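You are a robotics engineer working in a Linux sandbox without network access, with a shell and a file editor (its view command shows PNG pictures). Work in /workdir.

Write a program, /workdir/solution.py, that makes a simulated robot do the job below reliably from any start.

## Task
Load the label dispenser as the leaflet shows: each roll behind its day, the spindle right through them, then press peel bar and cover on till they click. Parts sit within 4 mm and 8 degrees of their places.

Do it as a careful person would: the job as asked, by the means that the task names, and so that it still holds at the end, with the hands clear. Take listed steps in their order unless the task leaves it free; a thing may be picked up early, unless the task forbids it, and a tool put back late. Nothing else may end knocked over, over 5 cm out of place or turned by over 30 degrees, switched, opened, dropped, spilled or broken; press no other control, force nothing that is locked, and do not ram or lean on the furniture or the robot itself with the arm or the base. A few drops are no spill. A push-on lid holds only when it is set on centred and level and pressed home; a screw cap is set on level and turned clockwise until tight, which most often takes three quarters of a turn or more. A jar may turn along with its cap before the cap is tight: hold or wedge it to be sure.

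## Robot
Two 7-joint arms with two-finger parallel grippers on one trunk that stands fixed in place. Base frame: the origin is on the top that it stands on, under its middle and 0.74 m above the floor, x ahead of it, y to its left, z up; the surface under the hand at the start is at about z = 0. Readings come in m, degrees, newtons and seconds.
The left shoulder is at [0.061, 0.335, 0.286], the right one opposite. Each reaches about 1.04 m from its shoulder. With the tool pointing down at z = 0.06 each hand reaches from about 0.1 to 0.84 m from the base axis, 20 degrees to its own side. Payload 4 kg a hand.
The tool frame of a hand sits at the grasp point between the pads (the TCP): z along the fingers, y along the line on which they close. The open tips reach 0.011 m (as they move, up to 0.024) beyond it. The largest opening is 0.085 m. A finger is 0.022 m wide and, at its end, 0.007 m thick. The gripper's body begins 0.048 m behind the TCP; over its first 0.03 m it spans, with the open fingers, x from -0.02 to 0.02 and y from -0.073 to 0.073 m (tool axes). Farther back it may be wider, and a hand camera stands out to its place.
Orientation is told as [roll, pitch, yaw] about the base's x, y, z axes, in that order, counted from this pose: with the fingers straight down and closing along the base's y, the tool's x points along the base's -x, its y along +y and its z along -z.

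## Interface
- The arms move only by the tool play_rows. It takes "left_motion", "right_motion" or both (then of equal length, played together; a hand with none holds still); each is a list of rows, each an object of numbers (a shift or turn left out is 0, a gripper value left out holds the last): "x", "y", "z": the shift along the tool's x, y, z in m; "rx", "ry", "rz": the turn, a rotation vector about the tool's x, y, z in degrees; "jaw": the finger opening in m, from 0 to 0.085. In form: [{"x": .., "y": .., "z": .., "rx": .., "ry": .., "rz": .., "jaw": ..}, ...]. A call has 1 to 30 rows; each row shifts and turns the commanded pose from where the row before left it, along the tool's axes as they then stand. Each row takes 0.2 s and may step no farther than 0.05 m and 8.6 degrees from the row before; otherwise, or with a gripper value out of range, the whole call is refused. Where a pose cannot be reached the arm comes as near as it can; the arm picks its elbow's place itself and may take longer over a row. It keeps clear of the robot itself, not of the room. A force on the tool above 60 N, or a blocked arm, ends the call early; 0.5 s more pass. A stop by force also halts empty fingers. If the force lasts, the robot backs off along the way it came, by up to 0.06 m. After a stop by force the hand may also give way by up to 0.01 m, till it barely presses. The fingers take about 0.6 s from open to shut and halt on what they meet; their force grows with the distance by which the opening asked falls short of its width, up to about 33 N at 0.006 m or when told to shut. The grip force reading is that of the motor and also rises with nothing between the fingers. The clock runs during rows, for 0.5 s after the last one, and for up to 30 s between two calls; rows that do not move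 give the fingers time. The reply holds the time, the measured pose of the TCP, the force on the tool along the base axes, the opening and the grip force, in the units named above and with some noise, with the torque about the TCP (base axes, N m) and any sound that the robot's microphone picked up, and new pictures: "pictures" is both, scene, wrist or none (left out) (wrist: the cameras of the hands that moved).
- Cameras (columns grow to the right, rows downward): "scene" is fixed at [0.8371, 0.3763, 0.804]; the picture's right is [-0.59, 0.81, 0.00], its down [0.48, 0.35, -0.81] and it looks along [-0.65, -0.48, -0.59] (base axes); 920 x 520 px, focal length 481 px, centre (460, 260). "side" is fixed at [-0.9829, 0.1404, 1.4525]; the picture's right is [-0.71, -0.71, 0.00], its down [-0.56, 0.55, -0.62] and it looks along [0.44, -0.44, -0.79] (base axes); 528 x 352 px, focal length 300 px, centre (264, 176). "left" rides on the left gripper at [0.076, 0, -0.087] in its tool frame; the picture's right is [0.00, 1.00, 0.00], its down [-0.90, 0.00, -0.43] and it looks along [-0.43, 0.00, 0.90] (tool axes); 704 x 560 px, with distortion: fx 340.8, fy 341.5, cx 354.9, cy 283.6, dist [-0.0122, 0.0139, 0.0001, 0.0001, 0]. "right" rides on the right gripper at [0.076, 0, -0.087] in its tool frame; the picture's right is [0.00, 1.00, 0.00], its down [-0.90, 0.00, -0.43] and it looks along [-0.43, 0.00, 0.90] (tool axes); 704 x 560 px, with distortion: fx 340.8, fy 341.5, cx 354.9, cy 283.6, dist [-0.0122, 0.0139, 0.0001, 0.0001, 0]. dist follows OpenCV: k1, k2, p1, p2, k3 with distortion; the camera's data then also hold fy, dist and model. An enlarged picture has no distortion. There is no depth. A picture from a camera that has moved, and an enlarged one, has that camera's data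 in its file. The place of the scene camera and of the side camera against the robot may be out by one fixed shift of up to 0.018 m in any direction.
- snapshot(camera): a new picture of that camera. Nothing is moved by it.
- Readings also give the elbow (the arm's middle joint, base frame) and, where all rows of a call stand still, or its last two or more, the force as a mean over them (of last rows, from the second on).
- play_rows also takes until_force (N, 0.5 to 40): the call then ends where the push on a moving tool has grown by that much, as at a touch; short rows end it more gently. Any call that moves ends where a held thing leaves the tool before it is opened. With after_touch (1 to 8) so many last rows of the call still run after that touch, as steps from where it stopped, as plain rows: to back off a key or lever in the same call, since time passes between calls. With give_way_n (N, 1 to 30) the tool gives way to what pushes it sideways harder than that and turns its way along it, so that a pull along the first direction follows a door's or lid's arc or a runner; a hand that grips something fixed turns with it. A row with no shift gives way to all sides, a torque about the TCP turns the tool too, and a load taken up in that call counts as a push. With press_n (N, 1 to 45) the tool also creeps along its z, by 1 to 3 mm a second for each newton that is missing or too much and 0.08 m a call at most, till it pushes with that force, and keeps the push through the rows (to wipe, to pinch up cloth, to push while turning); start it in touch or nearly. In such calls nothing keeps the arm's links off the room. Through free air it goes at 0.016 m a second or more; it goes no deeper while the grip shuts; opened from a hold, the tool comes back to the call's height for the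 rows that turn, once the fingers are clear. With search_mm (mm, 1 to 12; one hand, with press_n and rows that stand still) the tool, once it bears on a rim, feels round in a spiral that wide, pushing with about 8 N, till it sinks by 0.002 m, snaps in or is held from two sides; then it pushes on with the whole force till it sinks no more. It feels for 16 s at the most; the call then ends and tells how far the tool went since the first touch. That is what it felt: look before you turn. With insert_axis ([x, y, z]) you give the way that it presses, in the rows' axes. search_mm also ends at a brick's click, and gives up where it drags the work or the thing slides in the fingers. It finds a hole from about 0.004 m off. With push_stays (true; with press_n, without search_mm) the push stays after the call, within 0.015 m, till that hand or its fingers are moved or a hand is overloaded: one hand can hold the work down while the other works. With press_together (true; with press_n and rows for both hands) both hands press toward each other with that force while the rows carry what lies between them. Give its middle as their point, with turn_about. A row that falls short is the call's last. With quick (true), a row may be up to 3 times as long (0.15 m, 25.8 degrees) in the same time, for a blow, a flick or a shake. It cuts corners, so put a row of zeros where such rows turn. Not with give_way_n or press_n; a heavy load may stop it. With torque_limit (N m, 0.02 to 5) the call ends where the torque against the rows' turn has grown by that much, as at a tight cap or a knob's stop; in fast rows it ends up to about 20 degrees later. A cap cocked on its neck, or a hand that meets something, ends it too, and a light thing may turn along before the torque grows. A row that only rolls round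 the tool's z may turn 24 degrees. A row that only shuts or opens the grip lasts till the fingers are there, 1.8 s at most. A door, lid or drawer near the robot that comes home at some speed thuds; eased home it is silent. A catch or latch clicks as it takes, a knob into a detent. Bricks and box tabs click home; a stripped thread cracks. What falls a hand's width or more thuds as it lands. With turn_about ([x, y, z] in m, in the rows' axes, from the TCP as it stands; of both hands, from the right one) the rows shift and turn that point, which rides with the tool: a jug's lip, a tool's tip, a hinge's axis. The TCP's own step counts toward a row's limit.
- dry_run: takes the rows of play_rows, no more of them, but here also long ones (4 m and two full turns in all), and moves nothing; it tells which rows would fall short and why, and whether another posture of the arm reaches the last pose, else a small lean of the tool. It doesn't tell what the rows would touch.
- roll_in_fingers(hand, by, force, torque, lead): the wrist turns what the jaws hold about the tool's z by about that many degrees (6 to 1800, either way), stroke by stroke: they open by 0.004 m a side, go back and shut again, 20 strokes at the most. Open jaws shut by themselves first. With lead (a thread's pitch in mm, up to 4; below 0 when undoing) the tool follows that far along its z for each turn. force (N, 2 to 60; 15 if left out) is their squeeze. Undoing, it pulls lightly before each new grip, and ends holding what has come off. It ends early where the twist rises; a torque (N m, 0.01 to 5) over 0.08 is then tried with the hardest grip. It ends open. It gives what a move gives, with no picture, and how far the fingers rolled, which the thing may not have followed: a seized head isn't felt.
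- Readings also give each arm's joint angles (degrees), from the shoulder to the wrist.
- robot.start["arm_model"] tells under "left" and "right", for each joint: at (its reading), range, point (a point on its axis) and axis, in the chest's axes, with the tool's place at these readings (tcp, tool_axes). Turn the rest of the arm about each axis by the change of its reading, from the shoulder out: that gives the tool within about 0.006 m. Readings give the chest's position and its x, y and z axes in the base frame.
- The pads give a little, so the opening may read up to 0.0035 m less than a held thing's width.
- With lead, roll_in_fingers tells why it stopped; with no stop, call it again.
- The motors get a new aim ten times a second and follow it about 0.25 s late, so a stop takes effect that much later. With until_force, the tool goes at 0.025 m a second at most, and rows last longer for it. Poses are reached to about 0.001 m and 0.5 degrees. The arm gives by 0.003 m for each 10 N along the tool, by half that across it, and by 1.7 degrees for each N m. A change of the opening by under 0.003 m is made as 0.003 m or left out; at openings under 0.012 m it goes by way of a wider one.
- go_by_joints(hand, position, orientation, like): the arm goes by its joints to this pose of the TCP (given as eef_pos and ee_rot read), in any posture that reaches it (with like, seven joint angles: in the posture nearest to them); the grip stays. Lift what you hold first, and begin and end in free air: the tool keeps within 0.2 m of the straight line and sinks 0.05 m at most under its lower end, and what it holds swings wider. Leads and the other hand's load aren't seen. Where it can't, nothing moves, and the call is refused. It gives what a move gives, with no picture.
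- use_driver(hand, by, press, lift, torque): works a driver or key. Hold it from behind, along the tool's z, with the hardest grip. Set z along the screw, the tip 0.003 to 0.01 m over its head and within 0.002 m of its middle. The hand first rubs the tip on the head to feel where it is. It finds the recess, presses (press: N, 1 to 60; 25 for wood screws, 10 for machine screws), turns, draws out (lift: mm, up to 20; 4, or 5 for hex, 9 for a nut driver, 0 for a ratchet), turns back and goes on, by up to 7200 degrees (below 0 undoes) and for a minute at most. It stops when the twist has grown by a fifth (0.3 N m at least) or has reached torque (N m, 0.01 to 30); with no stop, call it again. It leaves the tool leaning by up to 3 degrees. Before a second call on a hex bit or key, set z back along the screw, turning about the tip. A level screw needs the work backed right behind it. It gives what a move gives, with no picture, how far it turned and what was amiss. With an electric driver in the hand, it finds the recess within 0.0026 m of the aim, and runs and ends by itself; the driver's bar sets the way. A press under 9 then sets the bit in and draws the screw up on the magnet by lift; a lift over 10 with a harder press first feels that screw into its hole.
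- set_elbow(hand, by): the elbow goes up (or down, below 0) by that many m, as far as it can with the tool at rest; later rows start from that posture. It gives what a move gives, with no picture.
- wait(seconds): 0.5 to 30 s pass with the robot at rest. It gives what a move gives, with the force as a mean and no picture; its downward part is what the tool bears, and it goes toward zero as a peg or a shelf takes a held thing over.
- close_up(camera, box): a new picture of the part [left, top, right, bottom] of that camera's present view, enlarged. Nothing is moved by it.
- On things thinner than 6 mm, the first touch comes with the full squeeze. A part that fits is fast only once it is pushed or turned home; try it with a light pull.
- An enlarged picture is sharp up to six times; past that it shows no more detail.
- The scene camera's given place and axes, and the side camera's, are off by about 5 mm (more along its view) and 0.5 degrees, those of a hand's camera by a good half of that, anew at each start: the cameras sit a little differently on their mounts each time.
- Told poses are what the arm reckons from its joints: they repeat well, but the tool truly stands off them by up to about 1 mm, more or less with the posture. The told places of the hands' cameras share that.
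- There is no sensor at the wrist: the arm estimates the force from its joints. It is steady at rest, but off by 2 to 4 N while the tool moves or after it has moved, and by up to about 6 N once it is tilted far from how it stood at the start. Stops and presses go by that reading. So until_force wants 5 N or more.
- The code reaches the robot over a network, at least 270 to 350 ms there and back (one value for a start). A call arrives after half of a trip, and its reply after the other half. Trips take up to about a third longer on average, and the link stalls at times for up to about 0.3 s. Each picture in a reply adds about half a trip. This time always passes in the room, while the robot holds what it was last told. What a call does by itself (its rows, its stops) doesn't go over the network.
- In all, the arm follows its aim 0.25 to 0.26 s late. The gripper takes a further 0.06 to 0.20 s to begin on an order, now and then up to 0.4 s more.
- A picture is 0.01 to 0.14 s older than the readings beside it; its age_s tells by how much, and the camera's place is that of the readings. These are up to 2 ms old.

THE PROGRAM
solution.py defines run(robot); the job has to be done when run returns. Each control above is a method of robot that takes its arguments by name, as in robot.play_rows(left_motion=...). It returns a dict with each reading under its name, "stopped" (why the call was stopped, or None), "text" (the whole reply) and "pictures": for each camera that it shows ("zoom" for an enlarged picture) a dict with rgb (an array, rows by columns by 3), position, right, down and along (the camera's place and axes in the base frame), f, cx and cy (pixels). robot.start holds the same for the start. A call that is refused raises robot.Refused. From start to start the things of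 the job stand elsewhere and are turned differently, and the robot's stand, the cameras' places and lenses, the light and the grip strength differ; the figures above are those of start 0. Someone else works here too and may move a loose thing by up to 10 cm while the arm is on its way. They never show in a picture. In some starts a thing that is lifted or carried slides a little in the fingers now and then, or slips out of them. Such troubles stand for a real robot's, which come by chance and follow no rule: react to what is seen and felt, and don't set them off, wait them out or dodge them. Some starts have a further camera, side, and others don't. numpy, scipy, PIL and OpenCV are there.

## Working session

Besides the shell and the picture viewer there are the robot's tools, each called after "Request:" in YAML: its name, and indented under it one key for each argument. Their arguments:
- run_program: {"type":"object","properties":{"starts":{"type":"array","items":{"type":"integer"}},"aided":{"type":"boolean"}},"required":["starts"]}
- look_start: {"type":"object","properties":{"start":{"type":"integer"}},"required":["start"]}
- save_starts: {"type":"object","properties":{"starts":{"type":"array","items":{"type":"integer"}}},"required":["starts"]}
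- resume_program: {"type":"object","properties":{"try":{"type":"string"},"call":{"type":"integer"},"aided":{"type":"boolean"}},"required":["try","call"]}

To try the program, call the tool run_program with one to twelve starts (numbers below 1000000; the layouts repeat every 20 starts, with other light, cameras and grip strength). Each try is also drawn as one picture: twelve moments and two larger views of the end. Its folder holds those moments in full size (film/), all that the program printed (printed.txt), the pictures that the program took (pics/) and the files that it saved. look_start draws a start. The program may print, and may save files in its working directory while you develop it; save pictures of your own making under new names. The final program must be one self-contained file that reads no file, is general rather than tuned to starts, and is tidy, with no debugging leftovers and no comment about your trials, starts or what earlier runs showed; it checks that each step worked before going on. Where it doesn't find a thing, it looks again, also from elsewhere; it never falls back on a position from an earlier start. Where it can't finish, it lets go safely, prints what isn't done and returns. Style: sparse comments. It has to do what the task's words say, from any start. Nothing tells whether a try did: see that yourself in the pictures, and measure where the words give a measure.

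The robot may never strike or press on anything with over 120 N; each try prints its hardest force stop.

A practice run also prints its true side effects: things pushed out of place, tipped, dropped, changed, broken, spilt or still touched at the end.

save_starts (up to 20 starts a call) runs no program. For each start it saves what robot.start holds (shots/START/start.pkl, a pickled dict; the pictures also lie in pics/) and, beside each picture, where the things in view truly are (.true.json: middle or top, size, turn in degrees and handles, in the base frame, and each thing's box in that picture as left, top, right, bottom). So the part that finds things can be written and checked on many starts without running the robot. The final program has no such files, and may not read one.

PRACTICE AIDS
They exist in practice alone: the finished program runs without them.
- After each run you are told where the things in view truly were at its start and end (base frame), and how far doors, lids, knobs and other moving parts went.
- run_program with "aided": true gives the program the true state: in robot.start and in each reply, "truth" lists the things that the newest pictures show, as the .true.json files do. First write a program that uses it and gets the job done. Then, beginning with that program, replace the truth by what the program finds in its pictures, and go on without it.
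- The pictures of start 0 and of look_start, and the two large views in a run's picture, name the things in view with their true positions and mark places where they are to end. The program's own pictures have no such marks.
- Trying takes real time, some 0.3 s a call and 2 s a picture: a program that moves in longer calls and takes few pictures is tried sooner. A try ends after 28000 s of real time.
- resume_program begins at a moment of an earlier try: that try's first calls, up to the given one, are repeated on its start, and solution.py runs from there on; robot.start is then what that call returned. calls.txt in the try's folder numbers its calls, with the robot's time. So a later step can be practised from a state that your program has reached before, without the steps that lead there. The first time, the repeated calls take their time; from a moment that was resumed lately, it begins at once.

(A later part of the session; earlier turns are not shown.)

```bash
cd /workdir && ls && wc -l src/*.py && cat src/a_base.py src/b_view.py
```

```text
around.py
c1.py
e1.py
e10.py
e11.py
e12.py
e2.py
e20.py
e21.py
e22.py
e23.py
e24.py
e25.py
e26.py
e27.py
e28.py
e29.py
e3.py
e30.py
e31.py
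e4.py
e5.py
e6.py
e7.py
e8.py
e9.py
ed.py
geo.py
lc.py
lg.py
lib0.py
lq.py
m1.py
m2.py
m3.py
mk.py
offline.py
pics
qs.py
runs
shots
show.py
solution.py
src
start0
tmp
x.py
   96 src/a_base.py
  404 src/b2_models.py
  214 src/b_view.py
  227 src/c_hand.py
  578 src/d_job.py
   92 src/dev.py
   13 src/e_run.py
   29 src/t_gather.py
  107 src/t_mech.py
 1760 total
"""Load a day-label dispenser: seven rolls, the spindle, the peel bar and the cover."""
from itertools import combinations, product

import cv2
import numpy as np
from scipy.optimize import least_squares
from scipy.spatial.transform import Rotation

MM = 0.001
X, Y, Z = np.eye(3)
TOOL_DOWN = np.diag([-1.0, 1.0, -1.0, 1.0])


class Failed(Exception):
    """A step did not work."""


# ---------------------------------------------------------------- poses (4 x 4)

def unit(v):
    return v / (np.linalg.norm(v, axis=-1, keepdims=True) + 1e-12)


def wrap(degrees, period=360):
    return (degrees + period / 2) % period - period / 2


def pose_of(position=(0, 0, 0), axes=np.eye(3)):
    pose = np.eye(4)
    pose[:3, :3], pose[:3, 3] = axes, position
    return pose


def shift(x=0.0, y=0.0, z=0.0):
    return pose_of((x, y, z))


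def turn(axis, degrees):
    return pose_of(axes=Rotation.from_rotvec(np.radians(degrees) * np.asarray(axis)).as_matrix())


def flat(x, y, z, yaw):
    return shift(x, y, z) @ turn(Z, yaw)


def from_step(step):
    return pose_of(step[:3], Rotation.from_rotvec(step[3:]).as_matrix())


def to_step(pose):
    return np.r_[pose[:3, 3], Rotation.from_matrix(pose[:3, :3]).as_rotvec()]


def inv(pose):
    return pose_of(-pose[:3, :3].T @ pose[:3, 3], pose[:3, :3].T)


def apply(pose, points):
    return np.asarray(points) @ pose[:3, :3].T + pose[:3, 3]


def yaw_of(pose):
    return np.degrees(np.arctan2(pose[1, 0], pose[0, 0]))


def gap(a, b):
    """Distance and angle (degrees) between two poses."""
    step = to_step(inv(a) @ b)
    return np.linalg.norm(step[:3]), np.degrees(np.linalg.norm(step[3:]))


def between(a, b, share):
    spin = Rotation.from_rotvec(share * to_step(inv(a) @ b)[3:]).as_matrix()
    return pose_of((a + share * (b - a))[:3, 3], a[:3, :3] @ spin)


def at_height(pose, z):
    return shift(z=z - pose[2, 3]) @ pose


def levelled(pose, least_tilt=0.04):
    """The same place and x axis, with y horizontal; a slight tilt is taken as none."""
    if abs(pose[2, 0]) < least_tilt:
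        return flat(*pose[:3, 3], yaw_of(pose))
    y = unit(np.cross(Z, pose[:3, 0])) if abs(pose[2, 0]) < 0.999 else pose[:3, 1]
    return pose_of(pose[:3, 3], np.stack([pose[:3, 0], y, np.cross(pose[:3, 0], y)], 1))


def offset(pose, place):
    """Shift (m) of a part in the axes of its place, and the angle between their x axes."""
    local = inv(place) @ pose
    return local[:3, 3], np.degrees(np.arccos(min(abs(local[0, 0]), 1)))


def box_corners(xs, ys, zs):
    return np.array(list(product(xs, ys, zs)), float)


# ---------------------------------------------------------------- pictures

# Hue, saturation, brightness and chroma ranges of each colour.
COLOURS = {
    "blue": ((195, 250), (0.33, 2), (0.10, 2), (-1, 2)),
    "yellow": ((42.5, 66), (0.47, 2), (0.22, 2), (-1, 2)),
    "red": ((-18, 13), (0.36, 2), (0.12, 2), (-1, 2)),
    "brown": ((12, 30.5), (0.22, 0.72), (0.08, 0.72), (-1, 0.40)),
    "green": ((85, 165), (0.25, 2), (0.10, 2), (-1, 2)),
    "orange": ((15, 34), (0.56, 2), (0.25, 2), (0.27, 2)),
    "black": ((-99, 999), (-1, 0.36), (-1, 0.38), (-1, 2)),
    "wood": ((29, 46), (0.16, 0.70), (0.20, 2), (-1, 2)),
}
SOFTNESS = (4.0, 0.12, 0.10, 0.08)


def likeness(rgb, colour):
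    """How much each pixel is of that colour, from 0 to 1."""
    rgb = np.ascontiguousarray(rgb, np.float32)
    hue, _, value = np.moveaxis(cv2.cvtColor(rgb.reshape(1, -1, 3), cv2.COLOR_RGB2HSV).reshape(rgb.shape), -1, 0)
    chroma = value - rgb.min(-1)
    result = 1.0
    features = ((hue + 40) % 360 - 40, chroma / (value + 0.02), value, chroma)
    for feature, (low, high), soft in zip(features, COLOURS[colour], SOFTNESS):
        result = result * np.clip(np.minimum(feature - low, high - feature) / soft + 0.5, 0, 1)
    return result.astype(np.float32)


def white_balance(rgb):
    """Gains that make the commonest pale colour neutral."""
    pixels = rgb[::4, ::4].reshape(-1, 3).astype(float)
    pixels = pixels[(pixels.min(1) > 40) & (pixels.max(1) < 235)]
    gain = np.ones(3)
    for paleness in (0.6, 0.85, 0.9):
        balanced = pixels * gain
        pale = pixels[balanced.min(1) > paleness * balanced.max(1)]
        if len(pale) > 100:
            gain = 1 / np.median(pale / pale.mean(1, keepdims=True), 0)
    return gain.astype(np.float32)


def camera_pose(picture):
    axes = np.stack([picture["right"], picture["down"], picture["along"]], 1)
    return pose_of(picture["position"], Rotation.from_matrix(axes).as_matrix())


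def project(lens, camera, points):
    local = apply(inv(camera), points)
    x, y = (local[..., i] / np.maximum(local[..., 2], 1e-3) for i in (0, 1))
    if lens.get("dist") is not None:
        k1, k2, p1, p2, k3 = lens["dist"]
        r = np.minimum(x * x + y * y, 4.0)
        x, y = x * k + 2 * p1 * x * y + p2 * (r + 2 * x * x), y * k + p1 * (r + 2 * y * y) + 2 * p2 * x * y
    return np.stack([lens["f"] * x + lens["cx"], lens.get("fy", lens["f"]) * y + lens["cy"]], -1)


def sample(image, pixels):
    grid = np.clip(pixels - 0.5, -9, 9999).astype(np.float32)
    return cv2.remap(image, grid[..., 0], grid[..., 1], cv2.INTER_LINEAR)


def tip_reach(opening):
    """How far the finger tips stand beyond the grasp point."""
    return 0.011 + 0.0133 * (1 - min(opening / 0.085, 1.0) ** 2.3)


def gripper_blocks(opening):
    """Convex pieces that enclose the gripper, in the tool's frame."""
    w, tip = opening / 2, tip_reach(opening)
    pad = box_corners((-0.011, 0.011), (w, w + 0.007), (tip, tip - 0.038))
    back = np.r_[box_corners((-0.008, 0.008), (w + 0.006, w + 0.014), (tip - 0.002,)),
                 box_corners((-0.014, 0.014), (w + 0.002, w + 0.024), (tip - 0.04,))]
    links = np.r_[box_corners((-0.016, 0.016), (w + 0.002, w + 0.034), (tip - 0.044,)),
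                  box_corners((-0.02, 0.02), (0.008, 0.075), (-0.07,))]
    palm = box_corners((-0.02, 0.02), (0, 0.03), (-0.054, -0.08))
    return [block * (1, side, 1) for block in (pad, back, links, palm) for side in (-1, 1)]


def hand_points(opening):
    """Points all over the gripper, its camera and the wrist."""
    blocks = [*gripper_blocks(opening), box_corners((0.05, 0.1), (-0.025, 0.025), (-0.075, -0.115)),
              prism(circle(0.047, 8), (-0.1, -0.33))[:, ::-1]]
    return np.concatenate([np.linspace(a, b, 5) for block in blocks for a, b in combinations(block, 2)])


class View:
    """A picture of a hand's camera."""

    def __init__(self, hand, picture):
        self.hand, self.lens = hand, picture
        self.image = picture["rgb"].astype(np.float32) * (hand.gain / 255)
        self.told = camera_pose(picture)
        self.tool = self.told @ inv(hand.bracket)
        self.clear = np.ones(self.image.shape[:2], np.float32)
        self.maps = {}
        self.hide(self.tool, hand.opening)

    @property
    def camera(self):
        return self.told @ self.hand.mount

    @property
    def eye(self):
        return self.camera[:3, 3]

    def project(self, points):
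        return project(self.lens, self.camera, points)

    def hull(self, points):
        return cv2.convexHull(np.clip(self.project(points), -5000, 5000).astype(np.int32))

    def hide(self, tool, opening):
        for block in gripper_blocks(opening):
            cv2.fillConvexPoly(self.clear, self.hull(apply(tool, block)), 0)

    def scale(self, point):
        """Pixels to the metre at that point."""
        return self.lens["f"] / max(apply(inv(self.camera), point)[2], 0.02)

    def at_level(self, pixel, z):
        """The point at height z that is seen at this pixel."""
        target = np.array(pixel, float)
        for _ in range(3):
            ray = self.camera[:3, :3] @ [*((target - (self.lens["cx"], self.lens["cy"])) / self.lens["f"]), 1]
            point = self.eye + ray * (z - self.eye[2]) / min(ray[2], -0.05)
            target += pixel - self.project(point)
        return point

    def map(self, colour):
        if colour not in self.maps:
            self.maps[colour] = likeness(cv2.GaussianBlur(self.image, (0, 0), 0.8), colour) * self.clear
        return self.maps[colour]

    def values(self, image, points):
        return sample(image, self.project(np.reshape(points, (-1, 1, 3))))[:, 0]

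    def sees(self, points):
        return self.values(self.clear, points) > 0.99

    def blobs(self, colour, z, least, join=0.0):
        """Pixel lists of the patches of a colour whose area at height z is at least the given one."""
        scale = self.scale(self.at_level(np.array(self.clear.shape[::-1]) / 2, z))
        mask = (self.map(colour) > 0.5).astype(np.uint8)
        size = int(join * scale) | 1
        mask = cv2.morphologyEx(mask, cv2.MORPH_CLOSE, np.ones((size, size), np.uint8))
        count, labels, stats, _ = cv2.connectedComponentsWithStats(mask)
        large = [i for i in np.argsort(-stats[:, 4]) if i and stats[i, 4] > least * scale ** 2]
        return [np.argwhere(labels == i)[:, ::-1] + 0.5 for i in large[:14]]

    def cross_sections(self, points, tangents, outward, offsets, along):
        centre = self.project(points)
        tangent = unit(self.project(points + 1e-4 * tangents) - centre)
        normal = tangent[:, ::-1] * (1, -1)
        normal *= np.where(((self.project(points + 1e-4 * outward) - centre) * normal).sum(1) < 0, -1, 1)[:, None]
        grid = centre[:, None] + normal[:, None] * np.atleast_2d(offsets)[..., None]
        profile = np.mean([sample(self.image, grid + k * tangent[:, None]) for k in along], 0)
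        return centre, normal, profile, sample(self.clear, grid)

    def find_edges(self, points, tangents, outward, colour, reach):
        """Where a colour ends near each point: pixel, normal, and whether it was found and could be seen."""
        if colour == "steel":
            return self.find_rod(points, tangents, outward, reach)
        scale = self.scale(points.mean(0))
        pitch = max(0.5, scale * 0.00015)
        count = int(max(reach * scale, 1.5) / pitch) + 5
        offsets = np.arange(-count, count + 1) * pitch
        centre, normal, profile, clear = self.cross_sections(points, tangents, outward, offsets,
                                                             pitch * np.array([-4, -2, 0, 2, 4]))
        like = likeness(profile, colour)
        slope = np.linalg.norm(profile[:, 6:-2] - profile[:, 2:-6], axis=2)
        inside, outside = np.maximum(like[:, :-8], like[:, 1:-7]), np.minimum(like[:, 8:], like[:, 7:-1])
        brighter = profile[:, 7:-1].min(2) - profile[:, 1:-7].min(2)
        score = np.sqrt(slope) * inside * np.maximum(1 - outside, np.clip(brighter * 6 - 0.3, 0, 1))
        rows, best = np.arange(len(points)), score.argmax(1)
        found = score[rows, best] > 0.12
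        for _ in range(3):
            near = np.clip(best[:, None] + (-1, 0, 1), 0, slope.shape[1] - 1)
            best = near[rows, slope[rows[:, None], near].argmax(1)]
        found &= (best > 0) & (best < slope.shape[1] - 1)
        best = np.clip(best, 1, slope.shape[1] - 2)
        a, b, c = (slope[rows, best + k] for k in (-1, 0, 1))
        offset = offsets[best + 4] + pitch * np.clip(0.5 * (a - c) / np.minimum(a - 2 * b + c, -1e-6), -1, 1)
        visible = clear[:, count - 4:count + 5].min(1) > 0.99
        found &= visible & (clear[rows, best + 7] > 0.99) & (clear[rows, best + 1] > 0.99)
        return centre + normal * offset[:, None], normal, found, visible

    def find_rod(self, points, tangents, outward, reach):
        """As find_edges, for the middle line of the steel rod: a streaky band with a bright line along it."""
        pitch, half = ROD_RADIUS / 20, 32
        count = int(max(reach, 2 * MM) / pitch) + half
        normals = unit(np.cross(tangents, points - self.eye))
        offsets = np.arange(-count, count + 1) * pitch
        grid = points[:, None] + normals[:, None] * offsets[:, None]
        profile = np.mean([sample(self.image, self.project(grid + k * MM * tangents[:, None]))
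                           for k in range(-6, 7, 2)], 0)
        visible = sample(self.clear, self.project(grid[:, count - 26:count + 27])).min(1) > 0.99
        window = np.lib.stride_tricks.sliding_window_view(profile, 2 * half + 1, axis=1)
        pale = window.min(2)
        shine = pale[..., 22:-22].max(2) - np.maximum(pale[..., 12:22].min(2), pale[..., -22:-12].min(2))
        steps = np.minimum(np.linalg.norm(window[..., 4:] - window[..., :-4], axis=2), 0.06)
        band = steps[..., 8:-8].mean(2) - (steps[..., :7].mean(2) + steps[..., -7:].mean(2)) / 3
        score = band * np.clip(shine / 0.06, 0, 1) * visible[:, None]
        rows, places = np.arange(len(points)), np.arange(score.shape[1])
        ends = np.array(list(product(places[::2], repeat=2)))
        lines = np.rint(np.linspace(*ends.T, len(points)).T).astype(int)
        line = lines[score[rows, lines].sum(1).argmax()]
        score *= abs(places - line[:, None]) <= 5
        weight = np.maximum(score - 0.85 * score.max(1, keepdims=True), 0) + 1e-9
        offset = weight @ offsets[half:-half] / weight.sum(1)
        normal = unit(self.project(points + 1e-4 * normals) - self.project(points))
        return self.project(points + normals * offset[:, None]), normal, score.max(1) > 0.012, visible
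```

```bash
cd /workdir && cat src/b2_models.py src/c_hand.py
```

```text
# ---------------------------------------------------------------- the things

# The dispenser's frame: on the top of its base plate, x from Monday to Sunday, y away from the day strip.
DAYS = (("Monday", "blue"), ("Tuesday", "yellow"), ("Wednesday", "red"), ("Thursday", "brown"),
        ("Friday", "green"), ("Saturday", "orange"), ("Sunday", "black"))
PLATE_TOP = BOARD_TOP = 0.008
BAY_PITCH = 0.03
AXIS_Y, AXIS_Z = 0.0263, 0.0273
STRIP_Y = -0.0522
WALL_X = 0.117
ROLL_RADIUS, CORE_RADIUS, ROLL_HALF, LABEL_HALF = 0.026, 0.0143, 0.012, 0.0107
ROD_RADIUS = 0.005


def bay_x(day):
    return (day - 3) * BAY_PITCH


def rectangle_edges(x, y, half_x, half_y):
    sides = []
    for s in (-1, 1):
        sides += [((x + s * half_x, y + t * half_y, 0), Y, s * X) for t in np.linspace(-0.6, 0.6, 4)]
        sides += [((x + t * half_x, y + s * half_y, 0), X, s * Y) for t in np.linspace(-0.7, 0.7, 5)]
    return [np.array(column) for column in zip(*sides)]


def prism(profile, xs):
    return np.array([(x, y, z) for x in xs for y, z in profile])


def circle(radius, count=24):
    angles = np.arange(count) * 2 * np.pi / count
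    return radius * np.stack([np.cos(angles), np.sin(angles)], 1)


def box_distance(corners, points):
    return np.maximum(corners.min(0) - points, points - corners.max(0)).max(1).min()


def outline(corners, eye, spacing):
    """Points, tangents and outward directions along the silhouette of a convex body."""
    middle = corners.mean(0)
    sight = unit(middle - eye)
    across = unit(np.cross(sight, (0.31, 0.52, 0.13)))
    rays = (corners - eye) @ np.stack([across, np.cross(sight, across), sight], 1)
    ring = corners[cv2.convexHull((1000 * rays[:, :2] / np.maximum(rays[:, 2:], 1e-3)).astype(np.float32),
                                  returnPoints=False)[:, 0]]
    points, tangents = [], []
    for a, b in zip(ring, np.roll(ring, -1, 0)):
        length = np.linalg.norm(np.cross(b - a, unit(a - eye)))
        count = int(length / spacing) if length > 0.03 else int(length / (1.5 * MM) + 0.3)
        points += [a + (b - a) * (k + 0.5) / count for k in range(count)]
        tangents += [unit(b - a)] * count
    points, tangents = np.array(points), np.array(tangents)
    outward = unit(np.cross(tangents, points - eye))
    return points, tangents, outward * np.sign(((points - middle) * outward).sum(1))[:, None]


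class Dispenser:
    name = "dispenser"
    corners = box_corners((-0.12, 0.12), (-0.064, 0.063), (-PLATE_TOP, 0.04))
    grip = shift(0, 0.0275, 0.0215) @ TOOL_DOWN
    width = 0.06
    blocks = [box_corners((-0.117, 0.117), (-0.063, 0.063), (-PLATE_TOP, 0)),
              box_corners((-0.117, 0.117), (-0.002, 0.056), (0, 0.013)),
              *(box_corners((s * 0.106, s * WALL_X), (0, 0.053), (0, 0.055)) for s in (-1, 1))]

    def __init__(self):
        self.pose = None
        self.empty = True

    def distance(self, points):
        return min(box_distance(block, points) for block in self.blocks)

    def edges(self, eye):
        groups = [(*rectangle_edges(bay_x(i), STRIP_Y, 0.01375, 0.0087), colour) for i, (_, colour) in enumerate(DAYS)]
        if self.empty:
            groups += [(*rectangle_edges(bay_x(i), AXIS_Y, 0.01105, 0.00755), DAYS[i][1]) for i in range(6)]
        return groups


class Part:
    """A loose part. It lies along its x axis and is gripped across it, the finger tips `depths` past that axis."""
    colour = "red"
    pose = None
    done = False
    leans = lays = (0,)
    pitches = (0, 10, -10)
    flips = (0, 180)
    reversible = True
    margin, along = 0.016, 0.0
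    sure = 0.8
    rolled = 0
    in_dispenser = False

    def distance(self, points):
        return box_distance(self.corners, points)

    def lay(self, rolled):
        """Take the part as lying rolled over about its x axis; its frame stays upright."""
        self.rolled = rolled
        self.solid, self.corners = (apply(turn(X, rolled), points) for points in (type(self).solid, type(self).corners))

    def roll_in_grip(self, opening):
        return self.rolled

    def plausible(self, pose, view):
        return True

    def postures(self, bearing):
        return [flat(0, 0, self.height, bearing + yaw) for yaw in self.doubt]

    def edges(self, eye):
        return [(*outline(self.solid, eye, 0.005), self.colour)]


class Roll(Part):
    corners = solid = prism(circle(ROLL_RADIUS), (-ROLL_HALF, ROLL_HALF))
    area, height, width, depths = 200e-6, 0.034, 0.052, (0.012, 0.008)
    leans = range(-32, 33, 4)
    pitches = (0, 10, -10, 20, -20)
    slack = (6, 6, 6, 0, 4, 8)

    def __init__(self, day):
        self.name, self.colour = f"{DAYS[day][0]} roll", DAYS[day][1]
        self.seat = shift(bay_x(day), AXIS_Y, AXIS_Z)

    def distance(self, points):
        return np.maximum(abs(points[:, 0]) - ROLL_HALF, np.hypot(*points[:, 1:].T) - ROLL_RADIUS).min()

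    def plausible(self, pose, view):
        """In dim light only their saturation tells the orange labels from the brown ones."""
        radial = prism(circle(1, 90), (0,))
        front = radial[radial @ unit(apply(inv(pose), view.eye) * (0, 1, 1)) > 0.6]
        band = np.concatenate([ROLL_RADIUS * front + x * X for x in np.linspace(-0.008, 0.008, 9)])
        colour = np.median(view.values(view.image, apply(pose, band)), 0)
        return self.colour != ("brown" if colour.min() < 0.37 * colour.max() else "orange")

    def postures(self, bearing):
        return [flat(0, 0, self.height, yaw) for yaw in range(0, 180, 15)] + [shift(z=0.016) @ turn(Y, 90)]

    def edges(self, eye):
        radial = prism(circle(1, 60), (0,))
        around = np.cross(X, radial)
        facing = (unit(eye - ROLL_RADIUS * radial) * radial).sum(1)
        parts = []
        for s in (-1, 1):
            front = facing > (0.6 if self.in_dispenser else 0.35)
            parts.append((ROLL_RADIUS * radial[front] + s * LABEL_HALF * X, around[front], s * X + 0 * around[front]))
            if s * unit(eye - s * ROLL_HALF * X)[0] > 0.2 and not self.in_dispenser:
                parts.append((ROLL_RADIUS * radial + s * ROLL_HALF * X, around, radial))
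                parts.append((CORE_RADIUS * radial[::3] + s * ROLL_HALF * X, around[::3], -radial[::3]))
        distance = np.hypot(*eye[1:])
        if distance > 2 * ROLL_RADIUS:
            for s in (-1, 1):
                angle = np.arctan2(eye[2], eye[1]) + s * np.arccos(ROLL_RADIUS / distance)
                normal = np.tile((0, np.cos(angle), np.sin(angle)), (7, 1))
                parts.append((ROLL_RADIUS * normal + np.linspace(-0.008, 0.008, 7)[:, None] * X, X + 0 * normal, normal))
        return [(*(np.concatenate(column) for column in zip(*parts)), self.colour)]


class PeelBar(Part):
    name, area, height, doubt = "peel bar", 900e-6, 0.023, (-1, 0, 1)
    width, depths, margin, along = 0.012, (0.0105, 0.007, 0.005, 0.003), 0.01, 0.03
    lays, sure = (0, 90), 0.93
    corners = solid = np.r_[box_corners((-0.112, 0.112), (-0.006, 0.006), (-0.0045, 0.0045)),
                            box_corners((-0.112, 0.112), (-0.0032, 0.0032), (-0.007, 0.007))]
    seat = shift(0, -0.0295, 0.015)
    slack = (6, 6, 6, 0, 1, 8)

    def roll_in_grip(self, opening):
        return 0 if opening < 0.0129 else 90 if opening < 0.0144 else 45


class Cover(Part):
    """Its frame is in the middle of the handle."""
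    name, area, height, doubt = "cover", 350e-6, 0.0365, (-30, -15, 0, 15, 30)
    width, depths, margin = 0.063, (0.0255, 0.022), 0.014
    lays = (0, 180)
    solid = np.concatenate([box_corners((-x, x), (-y, y), (-0.0065, z)) for x, y, z in
                            ((0.0246, 0.0062, 0.005), (0.0231, 0.0077, 0.005), (0.0231, 0.0062, 0.0065))])
    corners = box_corners((-0.1205, 0.1205), (-0.0315, 0.0315), (-0.0275, -0.0065))
    seat = shift(0, AXIS_Y, 0.0675)
    slack = (6, 6, 6, 0, 1, 8)

    def distance(self, points):
        return min(box_distance(self.corners, points), box_distance(self.solid, points))

    def lay(self, rolled):
        super().lay(rolled)
        self.depths, self.margin, self.along = ((0.002, -0.002), 0.022, 0.05) if rolled else (Cover.depths, Cover.margin, 0.0)

    def plausible(self, pose, view):
        return (pose[2, 3] < 0.02) == bool(self.rolled)


class Spindle(Part):
    """Its frame is in the middle of the knob, x toward the tip."""
    name, area, height, doubt = "spindle", 250e-6, 0.021, range(0, 180, 30)
    width, depths, margin, along = 0.0197, (0.01, 0.007), 0.007, -0.004
    leans = range(-24, 25, 4)
    flips = (180,)
    reversible = False
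    tip = 0.243
    solid = prism(circle(0.01, 16), (-0.011, 0.011))
    corners = box_corners((-0.011, tip), (-0.01, 0.01), (-0.01, 0.01))
    seat = flat(WALL_X + 0.011, AXIS_Y, AXIS_Z, 180)
    slack = (6, 6, 6, 0, 1, 8)

    def edges(self, eye):
        points, tangents, outward = outline(self.solid, eye, 0.005)
        free = (points[:, 0] < 0) | (abs(points @ unit(np.cross(X, eye))) > ROD_RADIUS + MM) | (eye[0] < 0)
        line = np.arange(0.03, self.tip - 0.012, 0.008)[:, None] * X
        knob, rod = (points[free], tangents[free], outward[free], self.colour), (line, X + 0 * line, Y + 0 * line, "steel")
        return [knob] if self.in_dispenser else [knob, rod]


# ---------------------------------------------------------------- fitting the things to pictures

def match_edges(thing, pose, view, reach):
    """The thing's edge points that were found, their pixels and normals, and how many should show."""
    rows, shown = [], 0
    for points, tangents, outward, colour in thing.edges(apply(inv(pose), view.eye)):
        pixels, normals, found, visible = view.find_edges(
            apply(pose, points), tangents @ pose[:3, :3].T, outward @ pose[:3, :3].T, colour, reach)
        rows.append((points[found], pixels[found], normals[found]))
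        shown += visible.sum()
    return (*(np.concatenate(column) for column in zip(*rows)), shown)


def edge_errors(match, lens, camera, pose):
    points, pixels, normals, _ = match
    return ((project(lens, camera, apply(pose, points)) - pixels) * normals).sum(1)


def soften(errors):
    return np.sign(errors) * np.sqrt(np.log1p(errors ** 2))


def fit(thing, pose, views, slack, reaches=(3, 2, 1)):
    """Refine a pose; slack is its doubt along and about its own axes (mm, degrees).

    Returns the pose and the share of the thing's edges in view that are where it says.
    """
    slack = np.array(slack) * [MM, MM, MM, *[np.pi / 180] * 3]
    start, x = pose, np.zeros(6)
    grain = [max(0.5, view.scale(pose[:3, 3]) * 0.2 * MM) for view in views]
    cameras = [view.camera for view in views]
    for reach in reaches:
        matches = [match_edges(thing, pose, view, reach * MM) for view in views]
        if sum(len(match[0]) for match in matches) < 10:
            return pose, 0.0

        def errors(x, widen):
            moved = start @ from_step(x * slack)
            return np.concatenate([edge_errors(match, view.lens, camera, moved) / (size * widen)
                                   for match, view, camera, size in zip(matches, views, cameras, grain)])

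        x = least_squares(lambda x: np.r_[soften(errors(x, reach)), x], x, method="lm", max_nfev=70, xtol=1e-4, ftol=1e-4).x
        pose = start @ from_step(x * slack)
    return pose, (abs(errors(x, 1)) < 2).sum() / max(sum(match[3] for match in matches), 30)


def best(fits):
    return max(fits, key=lambda found: found[1], default=(None, 0.0))


def fit_in_depth(part, pose, views):
    """Fit a part to two views, from starts that the first view cannot tell apart."""
    def lowered(pose):
        return [shift(*(d * MM * unit(pose[:3, 3] - views[0].eye))) @ pose for d in (-24, -16, -8, 8, 16, 24)]

    def tilted(pose):
        axis = unit(np.cross(X, apply(inv(pose), views[0].eye)))
        return [pose @ turn(axis, degrees) for degrees in (-18, -12, -6, 6, 12, 18)]

    def slid(pose):
        return [pose @ shift(d * MM) for d in (-27, -18, -9, 9, 18, 27)]

    found, least_tilt = (None, 0.0), 1 if part.rolled == 180 else 0.04
    for vary in (lambda pose: [pose], lowered, tilted, slid, lowered, tilted, slid):
        if found[1] < part.sure:
            fits = [fit(part, levelled(start, least_tilt), views, (6, 6, 8, 0, 5 * (least_tilt < 1), 5), (6, 4, 2, 1.5))
                    for start in vary(pose)]
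            found = best([found, *(new for new in fits if part.plausible(new[0], views[0]))])
            pose = found[0] if found[1] > 0.5 else pose
    return found


def calibrate(hand, dispenser, pose, views):
    """Find how the camera sits on the hand from several views of the dispenser; gives the dispenser's pose."""
    matches = []
    for view in views:
        guesses = [guess for guess in (pose, find_dispenser(dispenser, view)[0]) if guess is not None]
        seen, quality = best(fit(dispenser, guess, [view], (10, 10, 5, 0.5, 0.5, 2), (5, 3, 2, 1)) for guess in guesses)
        if quality > 0.45 and gap(seen, pose)[0] < 0.03:
            matches.append((view, match_edges(dispenser, seen, view, 1 * MM)))
    if len(matches) < 3:
        return None
    pose = at_height(pose, PLATE_TOP)
    mount_slack = np.array([0.004] * 3 + [0.004] * 3)
    pose_slack = np.array([0.01, 0.01, 0.0005, 0, 0, 0.03])
    view_slack = np.array([0.0003] * 3 + [0.005, 0.005, 0.001])

    def errors(x):
        mount, moved = from_step(x[:6] * mount_slack), pose @ from_step(x[6:12] * pose_slack)
        terms = [edge_errors(match, view.lens, view.told @ mount, moved @ from_step(own * view_slack)) / 0.6
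                 for (view, match), own in zip(matches, x[12:].reshape(-1, 6))]
        return np.r_[np.concatenate(terms), x]

    x = least_squares(errors, np.zeros(12 + 6 * len(matches))).x
    x = least_squares(errors, x, loss="soft_l1").x
    hand.mount = from_step(x[:6] * mount_slack)
    return pose @ from_step(x[6:12] * pose_slack)


def find_dispenser(dispenser, view):
    """Search a picture for the day strip."""
    spots = [(i, view.at_level(blob.mean(0), PLATE_TOP)) for i in (0, 1, 2, 4, 5)
             for blob in view.blobs(DAYS[i][1], PLATE_TOP, 50e-6, 0.004)]
    cell = box_corners((-0.012, -0.006, 0, 0.006, 0.012), (-0.007, 0.007), (0,))
    guesses = []
    for (i, a), (j, b) in combinations(spots, 2):
        if i < j and abs(np.linalg.norm(b - a) - (j - i) * BAY_PITCH) < 0.007:
            yaw = np.degrees(np.arctan2(*(b - a)[1::-1]))
            for y in (STRIP_Y, AXIS_Y):
                pose = flat(*(a + b) / 2, yaw) @ shift(-bay_x((i + j) / 2), -y)
                score = sum(view.values(view.map(colour), apply(pose, cell + (bay_x(k), STRIP_Y, 0))).mean()
                            for k, (_, colour) in enumerate(DAYS))
                score += sum(view.values(view.map("black"), apply(pose, cell + (bay_x(k), -0.028, 0))).mean()
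                             for k in range(7)) / 4
                guesses.append((score, pose))
    fits = [fit(dispenser, pose, [view], (5, 5, 3, 0, 0, 3), (4, 3, 2, 1)) for pose in best_distinct(guesses, 1.2, 4)]
    return best(found for found in fits if view.sees(apply(found[0], cell * (8, 1, 1) + STRIP_Y * Y)).mean() > 0.5)


def best_distinct(guesses, least, count):
    """The poses of the best (score, pose) pairs, without near twins."""
    poses = []
    for score, pose in sorted(guesses, key=lambda guess: -guess[0]):
        if score > least and all(max(np.divide(gap(pose, other), (0.005, 4))) > 1 for other in poses):
            poses.append(pose)
    return poses[:count]


def silhouette_match(view, thing, posture, pixel, span):
    """Slide the thing's silhouette over the picture near a pixel; gives the score and the pose."""
    pose = pose_of(view.at_level(pixel, posture[2, 3]), posture[:3, :3])
    scale = view.scale(pose[:3, 3])
    shrink = min(1.0, 1 / (scale * MM))
    shape = view.hull(apply(pose, thing.solid))[:, 0]
    low, high = shape.min(0) - int(0.006 * scale), shape.max(0) + int(0.006 * scale)
    if (high - low).max() > 2500:
        return 0.0, pose
    body = np.zeros((shrink * (high - low))[::-1].astype(int) + 1, np.float32)
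    cv2.fillConvexPoly(body, np.round(shrink * (shape - low)).astype(np.int32), 1)
    ring = cv2.dilate(body, np.ones((9, 9))) - body
    margin = int(span * scale * shrink) + 1
    grid = np.mgrid[-margin:body.shape[0] + margin, -margin:body.shape[1] + margin].T.swapaxes(0, 1)[..., ::-1]
    crop = sample(view.map(thing.colour), low + grid / shrink)
    scores = cv2.matchTemplate(crop, body / body.sum() - ring / max(ring.sum(), 1), cv2.TM_CCORR)
    _, score, _, corner = cv2.minMaxLoc(scores)
    return score, pose_of(view.at_level(pixel + (np.array(corner) - margin) / shrink, posture[2, 3]), posture[:3, :3])


def rod_direction(view, pose):
    """Turn a knob's pose toward the rod that sticks out of it."""
    band = box_corners(np.linspace(0.025, 0.2, 36), np.linspace(-0.009, 0.009, 19), (0,))
    scores = []
    for yaw in np.arange(0, 360, 0.75):
        pixels = view.project(apply(flat(*pose[:3, 3], yaw), band)).reshape(36, 19, 2)
        clear = sample(view.clear, pixels).min(1) > 0.99
        steps = np.diff(sample(view.image, pixels)[clear], axis=1)
        scores.append(np.linalg.norm(np.median(steps, 0), axis=1).sum() if clear.sum() > 8 else 0)
    return flat(*pose[:3, 3], 0.75 * np.argmax(scores))


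def spot_part(thing, view):
    """Poses at which a picture may show the part, the likeliest first."""
    guesses = []
    for blob in view.blobs(thing.colour, 0.035, thing.area, 0.004):
        middle = view.at_level(blob.mean(0), 0.035)
        spread, axes = np.linalg.eigh(np.cov(blob.T) + 1e-6 * np.eye(2))
        length = np.sqrt(12 * spread[1]) / view.scale(middle)
        size = np.linalg.norm(np.ptp(thing.solid, axis=0))
        if 0.3 * size < length < 2.6 * size and on_worktop(middle):
            ahead = view.at_level(blob.mean(0) + 5 * axes[:, 1], 0.035) - middle
            bearing = np.degrees(np.arctan2(ahead[1], ahead[0]))
            span = 0.012 + abs(length - size) / 2
            found = [silhouette_match(view, thing, posture, blob.mean(0), span) for posture in thing.postures(bearing)]
            guesses += sorted(found, key=lambda guess: -guess[0])[:4 if isinstance(thing, Roll) else 1]
    fits = []
    for pose in best_distinct(guesses, 0.2, 8):
        if isinstance(thing, Spindle):
            pose = rod_direction(view, pose)
        fits.append(fit(thing, pose, [view], thing.slack, (4, 3, 2, 1.5)))
    return sorted((found for found in fits if not isinstance(thing, Roll) or thing.plausible(found[0], view)),
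                  key=lambda found: -found[1])


def on_worktop(point):
    return 0.08 < point[0] < 0.55 and abs(point[1]) < 0.8


# ---------------------------------------------------------------- the arms

WRIST = 0.3095                  # from the wrist's centre to the grasp point
UPPER_ARM, FOREARM = 0.4208, 0.3143


def yaw_and_lean(tool):
    """A tool's orientation as a turn about the vertical followed by a lean."""
    lean = np.cross(-Z, tool[:3, 2])
    lean = unit(lean) * np.arctan2(np.linalg.norm(lean), -tool[2, 2])
    return yaw_of(from_step(np.r_[0, 0, 0, -lean]) @ tool @ TOOL_DOWN), lean


def safe_height(tool):
    """Above this the hand is clear of the parts and of the leaflet, which leans back at the rear of the worktop."""
    return float(np.clip(1.4 * (tool[0, 3] - 0.35), 0.1, 0.3))


def tool_pose(position, yaw, lean=(0, 0, 0)):
    return from_step(np.r_[position, lean]) @ turn(Z, yaw) @ TOOL_DOWN


class Hand:
    def __init__(self, robot, name):
        self.robot, self.name = robot, name
        self.side = 1 if name == "left" else -1
        self.reply = robot.start
        self.aim = self.pose
        self.home = tool_pose((0.45, self.side * 0.45, 0.28), self.side * 90)
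        self.held = self.holds = self.origin = None  # the thing, its pose in the tool's frame, where to put it down
        self.heard = False
        model = robot.start["arm_model"][name]["point"]
        self.shoulder = np.r_[model[0][:2], model[1][2]] + robot.start["chest position"]
        picture = robot.start["pictures"].get(name) or robot.snapshot(camera=name)["pictures"][name]
        self.lens = picture
        self.bracket = inv(self.pose) @ camera_pose(picture)
        self.mount = np.eye(4)
        self.gain = white_balance(picture["rgb"])

    def read(self, key):
        return self.reply[f"{self.name}_{key}"]

    @property
    def pose(self):
        axes = Rotation.from_euler("xyz", self.read("ee_rot"), degrees=True).as_matrix()
        return pose_of(self.read("eef_pos"), axes) @ TOOL_DOWN

    @property
    def opening(self):
        return self.read("gripper_width")

    @property
    def force(self):
        return np.array(self.read("contact_force"))

    def wrist(self, tool):
        return apply(tool, -WRIST * Z) - self.shoulder

    def bearing(self, tool):
        x, y, _ = self.wrist(tool)
        return np.degrees(np.arctan2(y, x))

    def twist(self, tool):
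        """The last joint's angle at this pose, with the elbow up."""
        return wrap(180 + self.side * (self.bearing(tool) - yaw_and_lean(tool)[0]))

    def ease(self, tool):
        """Degrees that the arm has to spare: before the upper arm stands upright or the elbow is folded shut."""
        wrist = self.wrist(tool)
        span = np.linalg.norm(wrist)
        shoulder, elbow = np.degrees(np.arccos(np.clip(
            [(UPPER_ARM ** 2 + span ** 2 - FOREARM ** 2) / (2 * UPPER_ARM * span),
             (span ** 2 - UPPER_ARM ** 2 - FOREARM ** 2) / (2 * UPPER_ARM * FOREARM)], -1, 1)))
        return min(np.degrees(np.arccos(wrist[2] / span)) - shoulder - 9, 142 - elbow)

    def reaches(self, tool):
        return self.ease(tool) > 0 and np.linalg.norm(self.wrist(tool)) < 0.715 and abs(self.twist(tool)) < 155

    def eased(self, tool, pivot=None, least=0.0):
        """The pose, leant away from the shoulder about a point as far as the arm needs."""
        pivot = tool[:3, 3] if pivot is None else pivot
        axis = unit(np.cross(Z, pivot - self.shoulder))
        for lean in np.arange(0, 40, 0.5):
            pose = shift(*pivot) @ turn(axis, lean) @ shift(*-pivot) @ tool
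            if self.ease(pose) >= least:
                break
        return pose

    def play(self, poses, jaw=None, force=None):
        """Run through the poses; False if a straight move, guarded by a force, met something."""
        for first in range(0, len(poses), 30):
            start, rows = self.aim, []
            for pose in poses[first:first + 30]:
                step = to_step(inv(self.aim) @ pose) * [1, 1, 1, *[180 / np.pi] * 3]
                rows.append(dict(zip(("x", "y", "z", "rx", "ry", "rz"), step.tolist())))
                self.aim = pose
            if jaw is not None and first == 0:
                rows[0]["jaw"] = float(jaw)
            try:
                self.reply = self.robot.play_rows(**{f"{self.name}_motion": rows}, **({"until_force": force} if force else {}))
            except self.robot.Refused:
                self.aim = start
                raise
            stopped = self.reply["stopped"] or ""
            distance, angle = gap(self.aim, self.pose)
            touched = "row's line" in self.reply["text"]
            short = not touched and (stopped or "out of reach" in self.reply["text"] or angle > 5
                                     or distance > (0.025 if force else 0.012))
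            self.heard |= "heard" in self.reply["text"]
            if touched:
                way = (self.aim - start)[:3, 3]
                self.aim = between(start, self.aim, way @ (self.pose - start)[:3, 3] / max(way @ way, 1e-8))
            elif short:
                self.aim = self.pose
            if self.held and ("left the tool" in stopped or self.opening < 0.004):
                self.held.pose = at_height(self.aim @ self.holds, self.held.pose[2, 3])
                self.held = None
                raise Failed("it slipped out of the fingers")
            if "left the tool" in stopped:
                return self.line(poses[-1], 0.008, jaw, force)
            if short:
                raise Failed(f"the {self.name} arm did not get there")
            if touched:
                return False
        return True

    def line(self, goal, step=0.02, jaw=None, force=None):
        distance, angle = gap(self.aim, goal)
        count = int(max(distance / step, angle / 5)) + 1
        return self.play([between(self.aim, goal, (k + 1) / count) for k in range(count)], jaw, force)

    def settle(self):
        """At rest, the robot's commanded pose is about where the tool is."""
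        spin = max(0.0, 1 - 0.7 / max(gap(self.aim, self.pose)[1], 0.1))
        self.aim = pose_of(between(self.aim, self.pose, 0.6)[:3, 3], between(self.aim, self.pose, spin)[:3, :3])

    def feel(self, goal, force=7, step=0.005):
        """Go toward the goal until something is met twice running; gives the distance left."""
        for _ in range(2):
            if self.line(goal, step, force=force) or gap(self.aim, goal)[0] < 0.004:
                break
        return gap(self.aim, goal)[0]

    def rise(self, height, step=0.015):
        if self.aim[2, 3] < height - 0.002:
            goal = at_height(self.aim, height)
            self.line(self.eased(goal) if height > 0.125 else goal, step)

    def route(self, goal, pace):
        """Eased poses to the goal, turning the way the wrist allows."""
        start = self.aim
        (yaw0, lean0), (yaw1, lean1) = yaw_and_lean(start), yaw_and_lean(goal)
        joint = self.read("joint angles")[6]
        twist = joint + wrap(self.twist(start) - joint)
        sweep = self.bearing(goal) - self.bearing(start) - self.side * (self.twist(goal) - twist)
        sweep += wrap(yaw1 - yaw0 - sweep)
        angle = np.hypot(sweep, np.degrees(np.linalg.norm(lean1 - lean0)))
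        count = int(max(gap(start, goal)[0] / 0.028, angle / 6.2) / pace) + 3
        least = min(0.0, self.ease(start), self.ease(goal)) - 0.1
        while True:
            speed = np.minimum(1, np.minimum(np.arange(count) + 0.5, count - 0.5 - np.arange(count)) / 2.5)
            poses = [self.eased(tool_pose(start[:3, 3] + s * (goal - start)[:3, 3], yaw0 + s * sweep,
                                          lean0 + s * (lean1 - lean0)), least=least)
                     for s in np.cumsum(speed) / speed.sum()]
            steps = np.array([gap(a, b) for a, b in zip([start] + poses, poses)])
            if (steps.max(0) < (0.045, 8.4)).all() or count > 150:
                return poses
            count += 2

    def travel(self, goal, jaw=None, pace=1.0):
        self.play(self.route(goal, pace), jaw)

    def set_jaw(self, opening):
        self.play([self.aim], jaw=opening)
        return self.opening

    def park(self):
        if gap(self.aim, self.home)[0] > 0.02:
            self.rise(0.14, 0.03)
            self.travel(self.home, jaw=0.085)

    def elbow_up(self, goal):
        """Go by the joints to a pose in free air, in the posture that the other moves count on."""
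        like = [-self.side * self.bearing(goal), 20, 0, 110, 0, 50, self.twist(goal)]
        angles = Rotation.from_matrix((goal @ TOOL_DOWN)[:3, :3]).as_euler("xyz", degrees=True)
        try:
            self.reply = self.robot.go_by_joints(hand=self.name, position=goal[:3, 3].tolist(),
                                                 orientation=angles.tolist(), like=[float(a) for a in like])
            self.aim = self.pose if self.reply["stopped"] else goal
        except self.robot.Refused:
            self.travel(goal)

    def view_pose(self, target, distance, slant, yaw, swing):
        """The tool's pose whose camera looks at the target, slant degrees off the vertical and swung about it."""
        camera = self.bracket @ self.mount
        pitch = np.degrees(np.arctan2(-camera[0, 2], camera[2, 2]))
        tool = swing @ turn(Z, self.side * yaw) @ turn(Y, pitch - slant) @ TOOL_DOWN
        while True:
            pose = self.eased(shift(*(target - apply(tool @ camera, distance * Z))) @ tool, target, 2.0)
            if pose[2, 3] >= safe_height(pose):
                return pose
            distance += 0.02

    def look(self, points=None):
        """A picture, enlarged to the given points if there are any."""
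        self.settle()
        size = np.array(self.lens["rgb"].shape[1::-1])
        if points is not None:
            seen = project(self.lens, self.aim @ self.bracket @ self.mount, points)
            low, high = np.clip(seen.min(0) - 14, 0, size), np.clip(seen.max(0) + 14, 0, size)
            extent = size * max(((high - low) / size).max(), 0.25)
            if extent[0] < 0.85 * size[0]:
                low = np.clip((low + high - extent) / 2, 0, size - extent)
                reply = self.robot.close_up(camera=self.name, box=[int(v) for v in (*low, *(low + extent))])
                return View(self, reply["pictures"]["zoom"])
        return View(self, self.robot.snapshot(camera=self.name)["pictures"][self.name])

    def look_at(self, target, distance, slant, points=None, yaw=90, swing=np.eye(4)):
        pose = self.view_pose(np.asarray(target), distance, slant, yaw, swing)
        self.rise(min(0.12, pose[2, 3]))
        self.travel(pose, jaw=None if self.held else 0.085)
        joints = self.read("joint angles")
        if joints[1] < 2 or abs(joints[2]) > 45:
            self.elbow_up(pose)
        return self.look(points)
```

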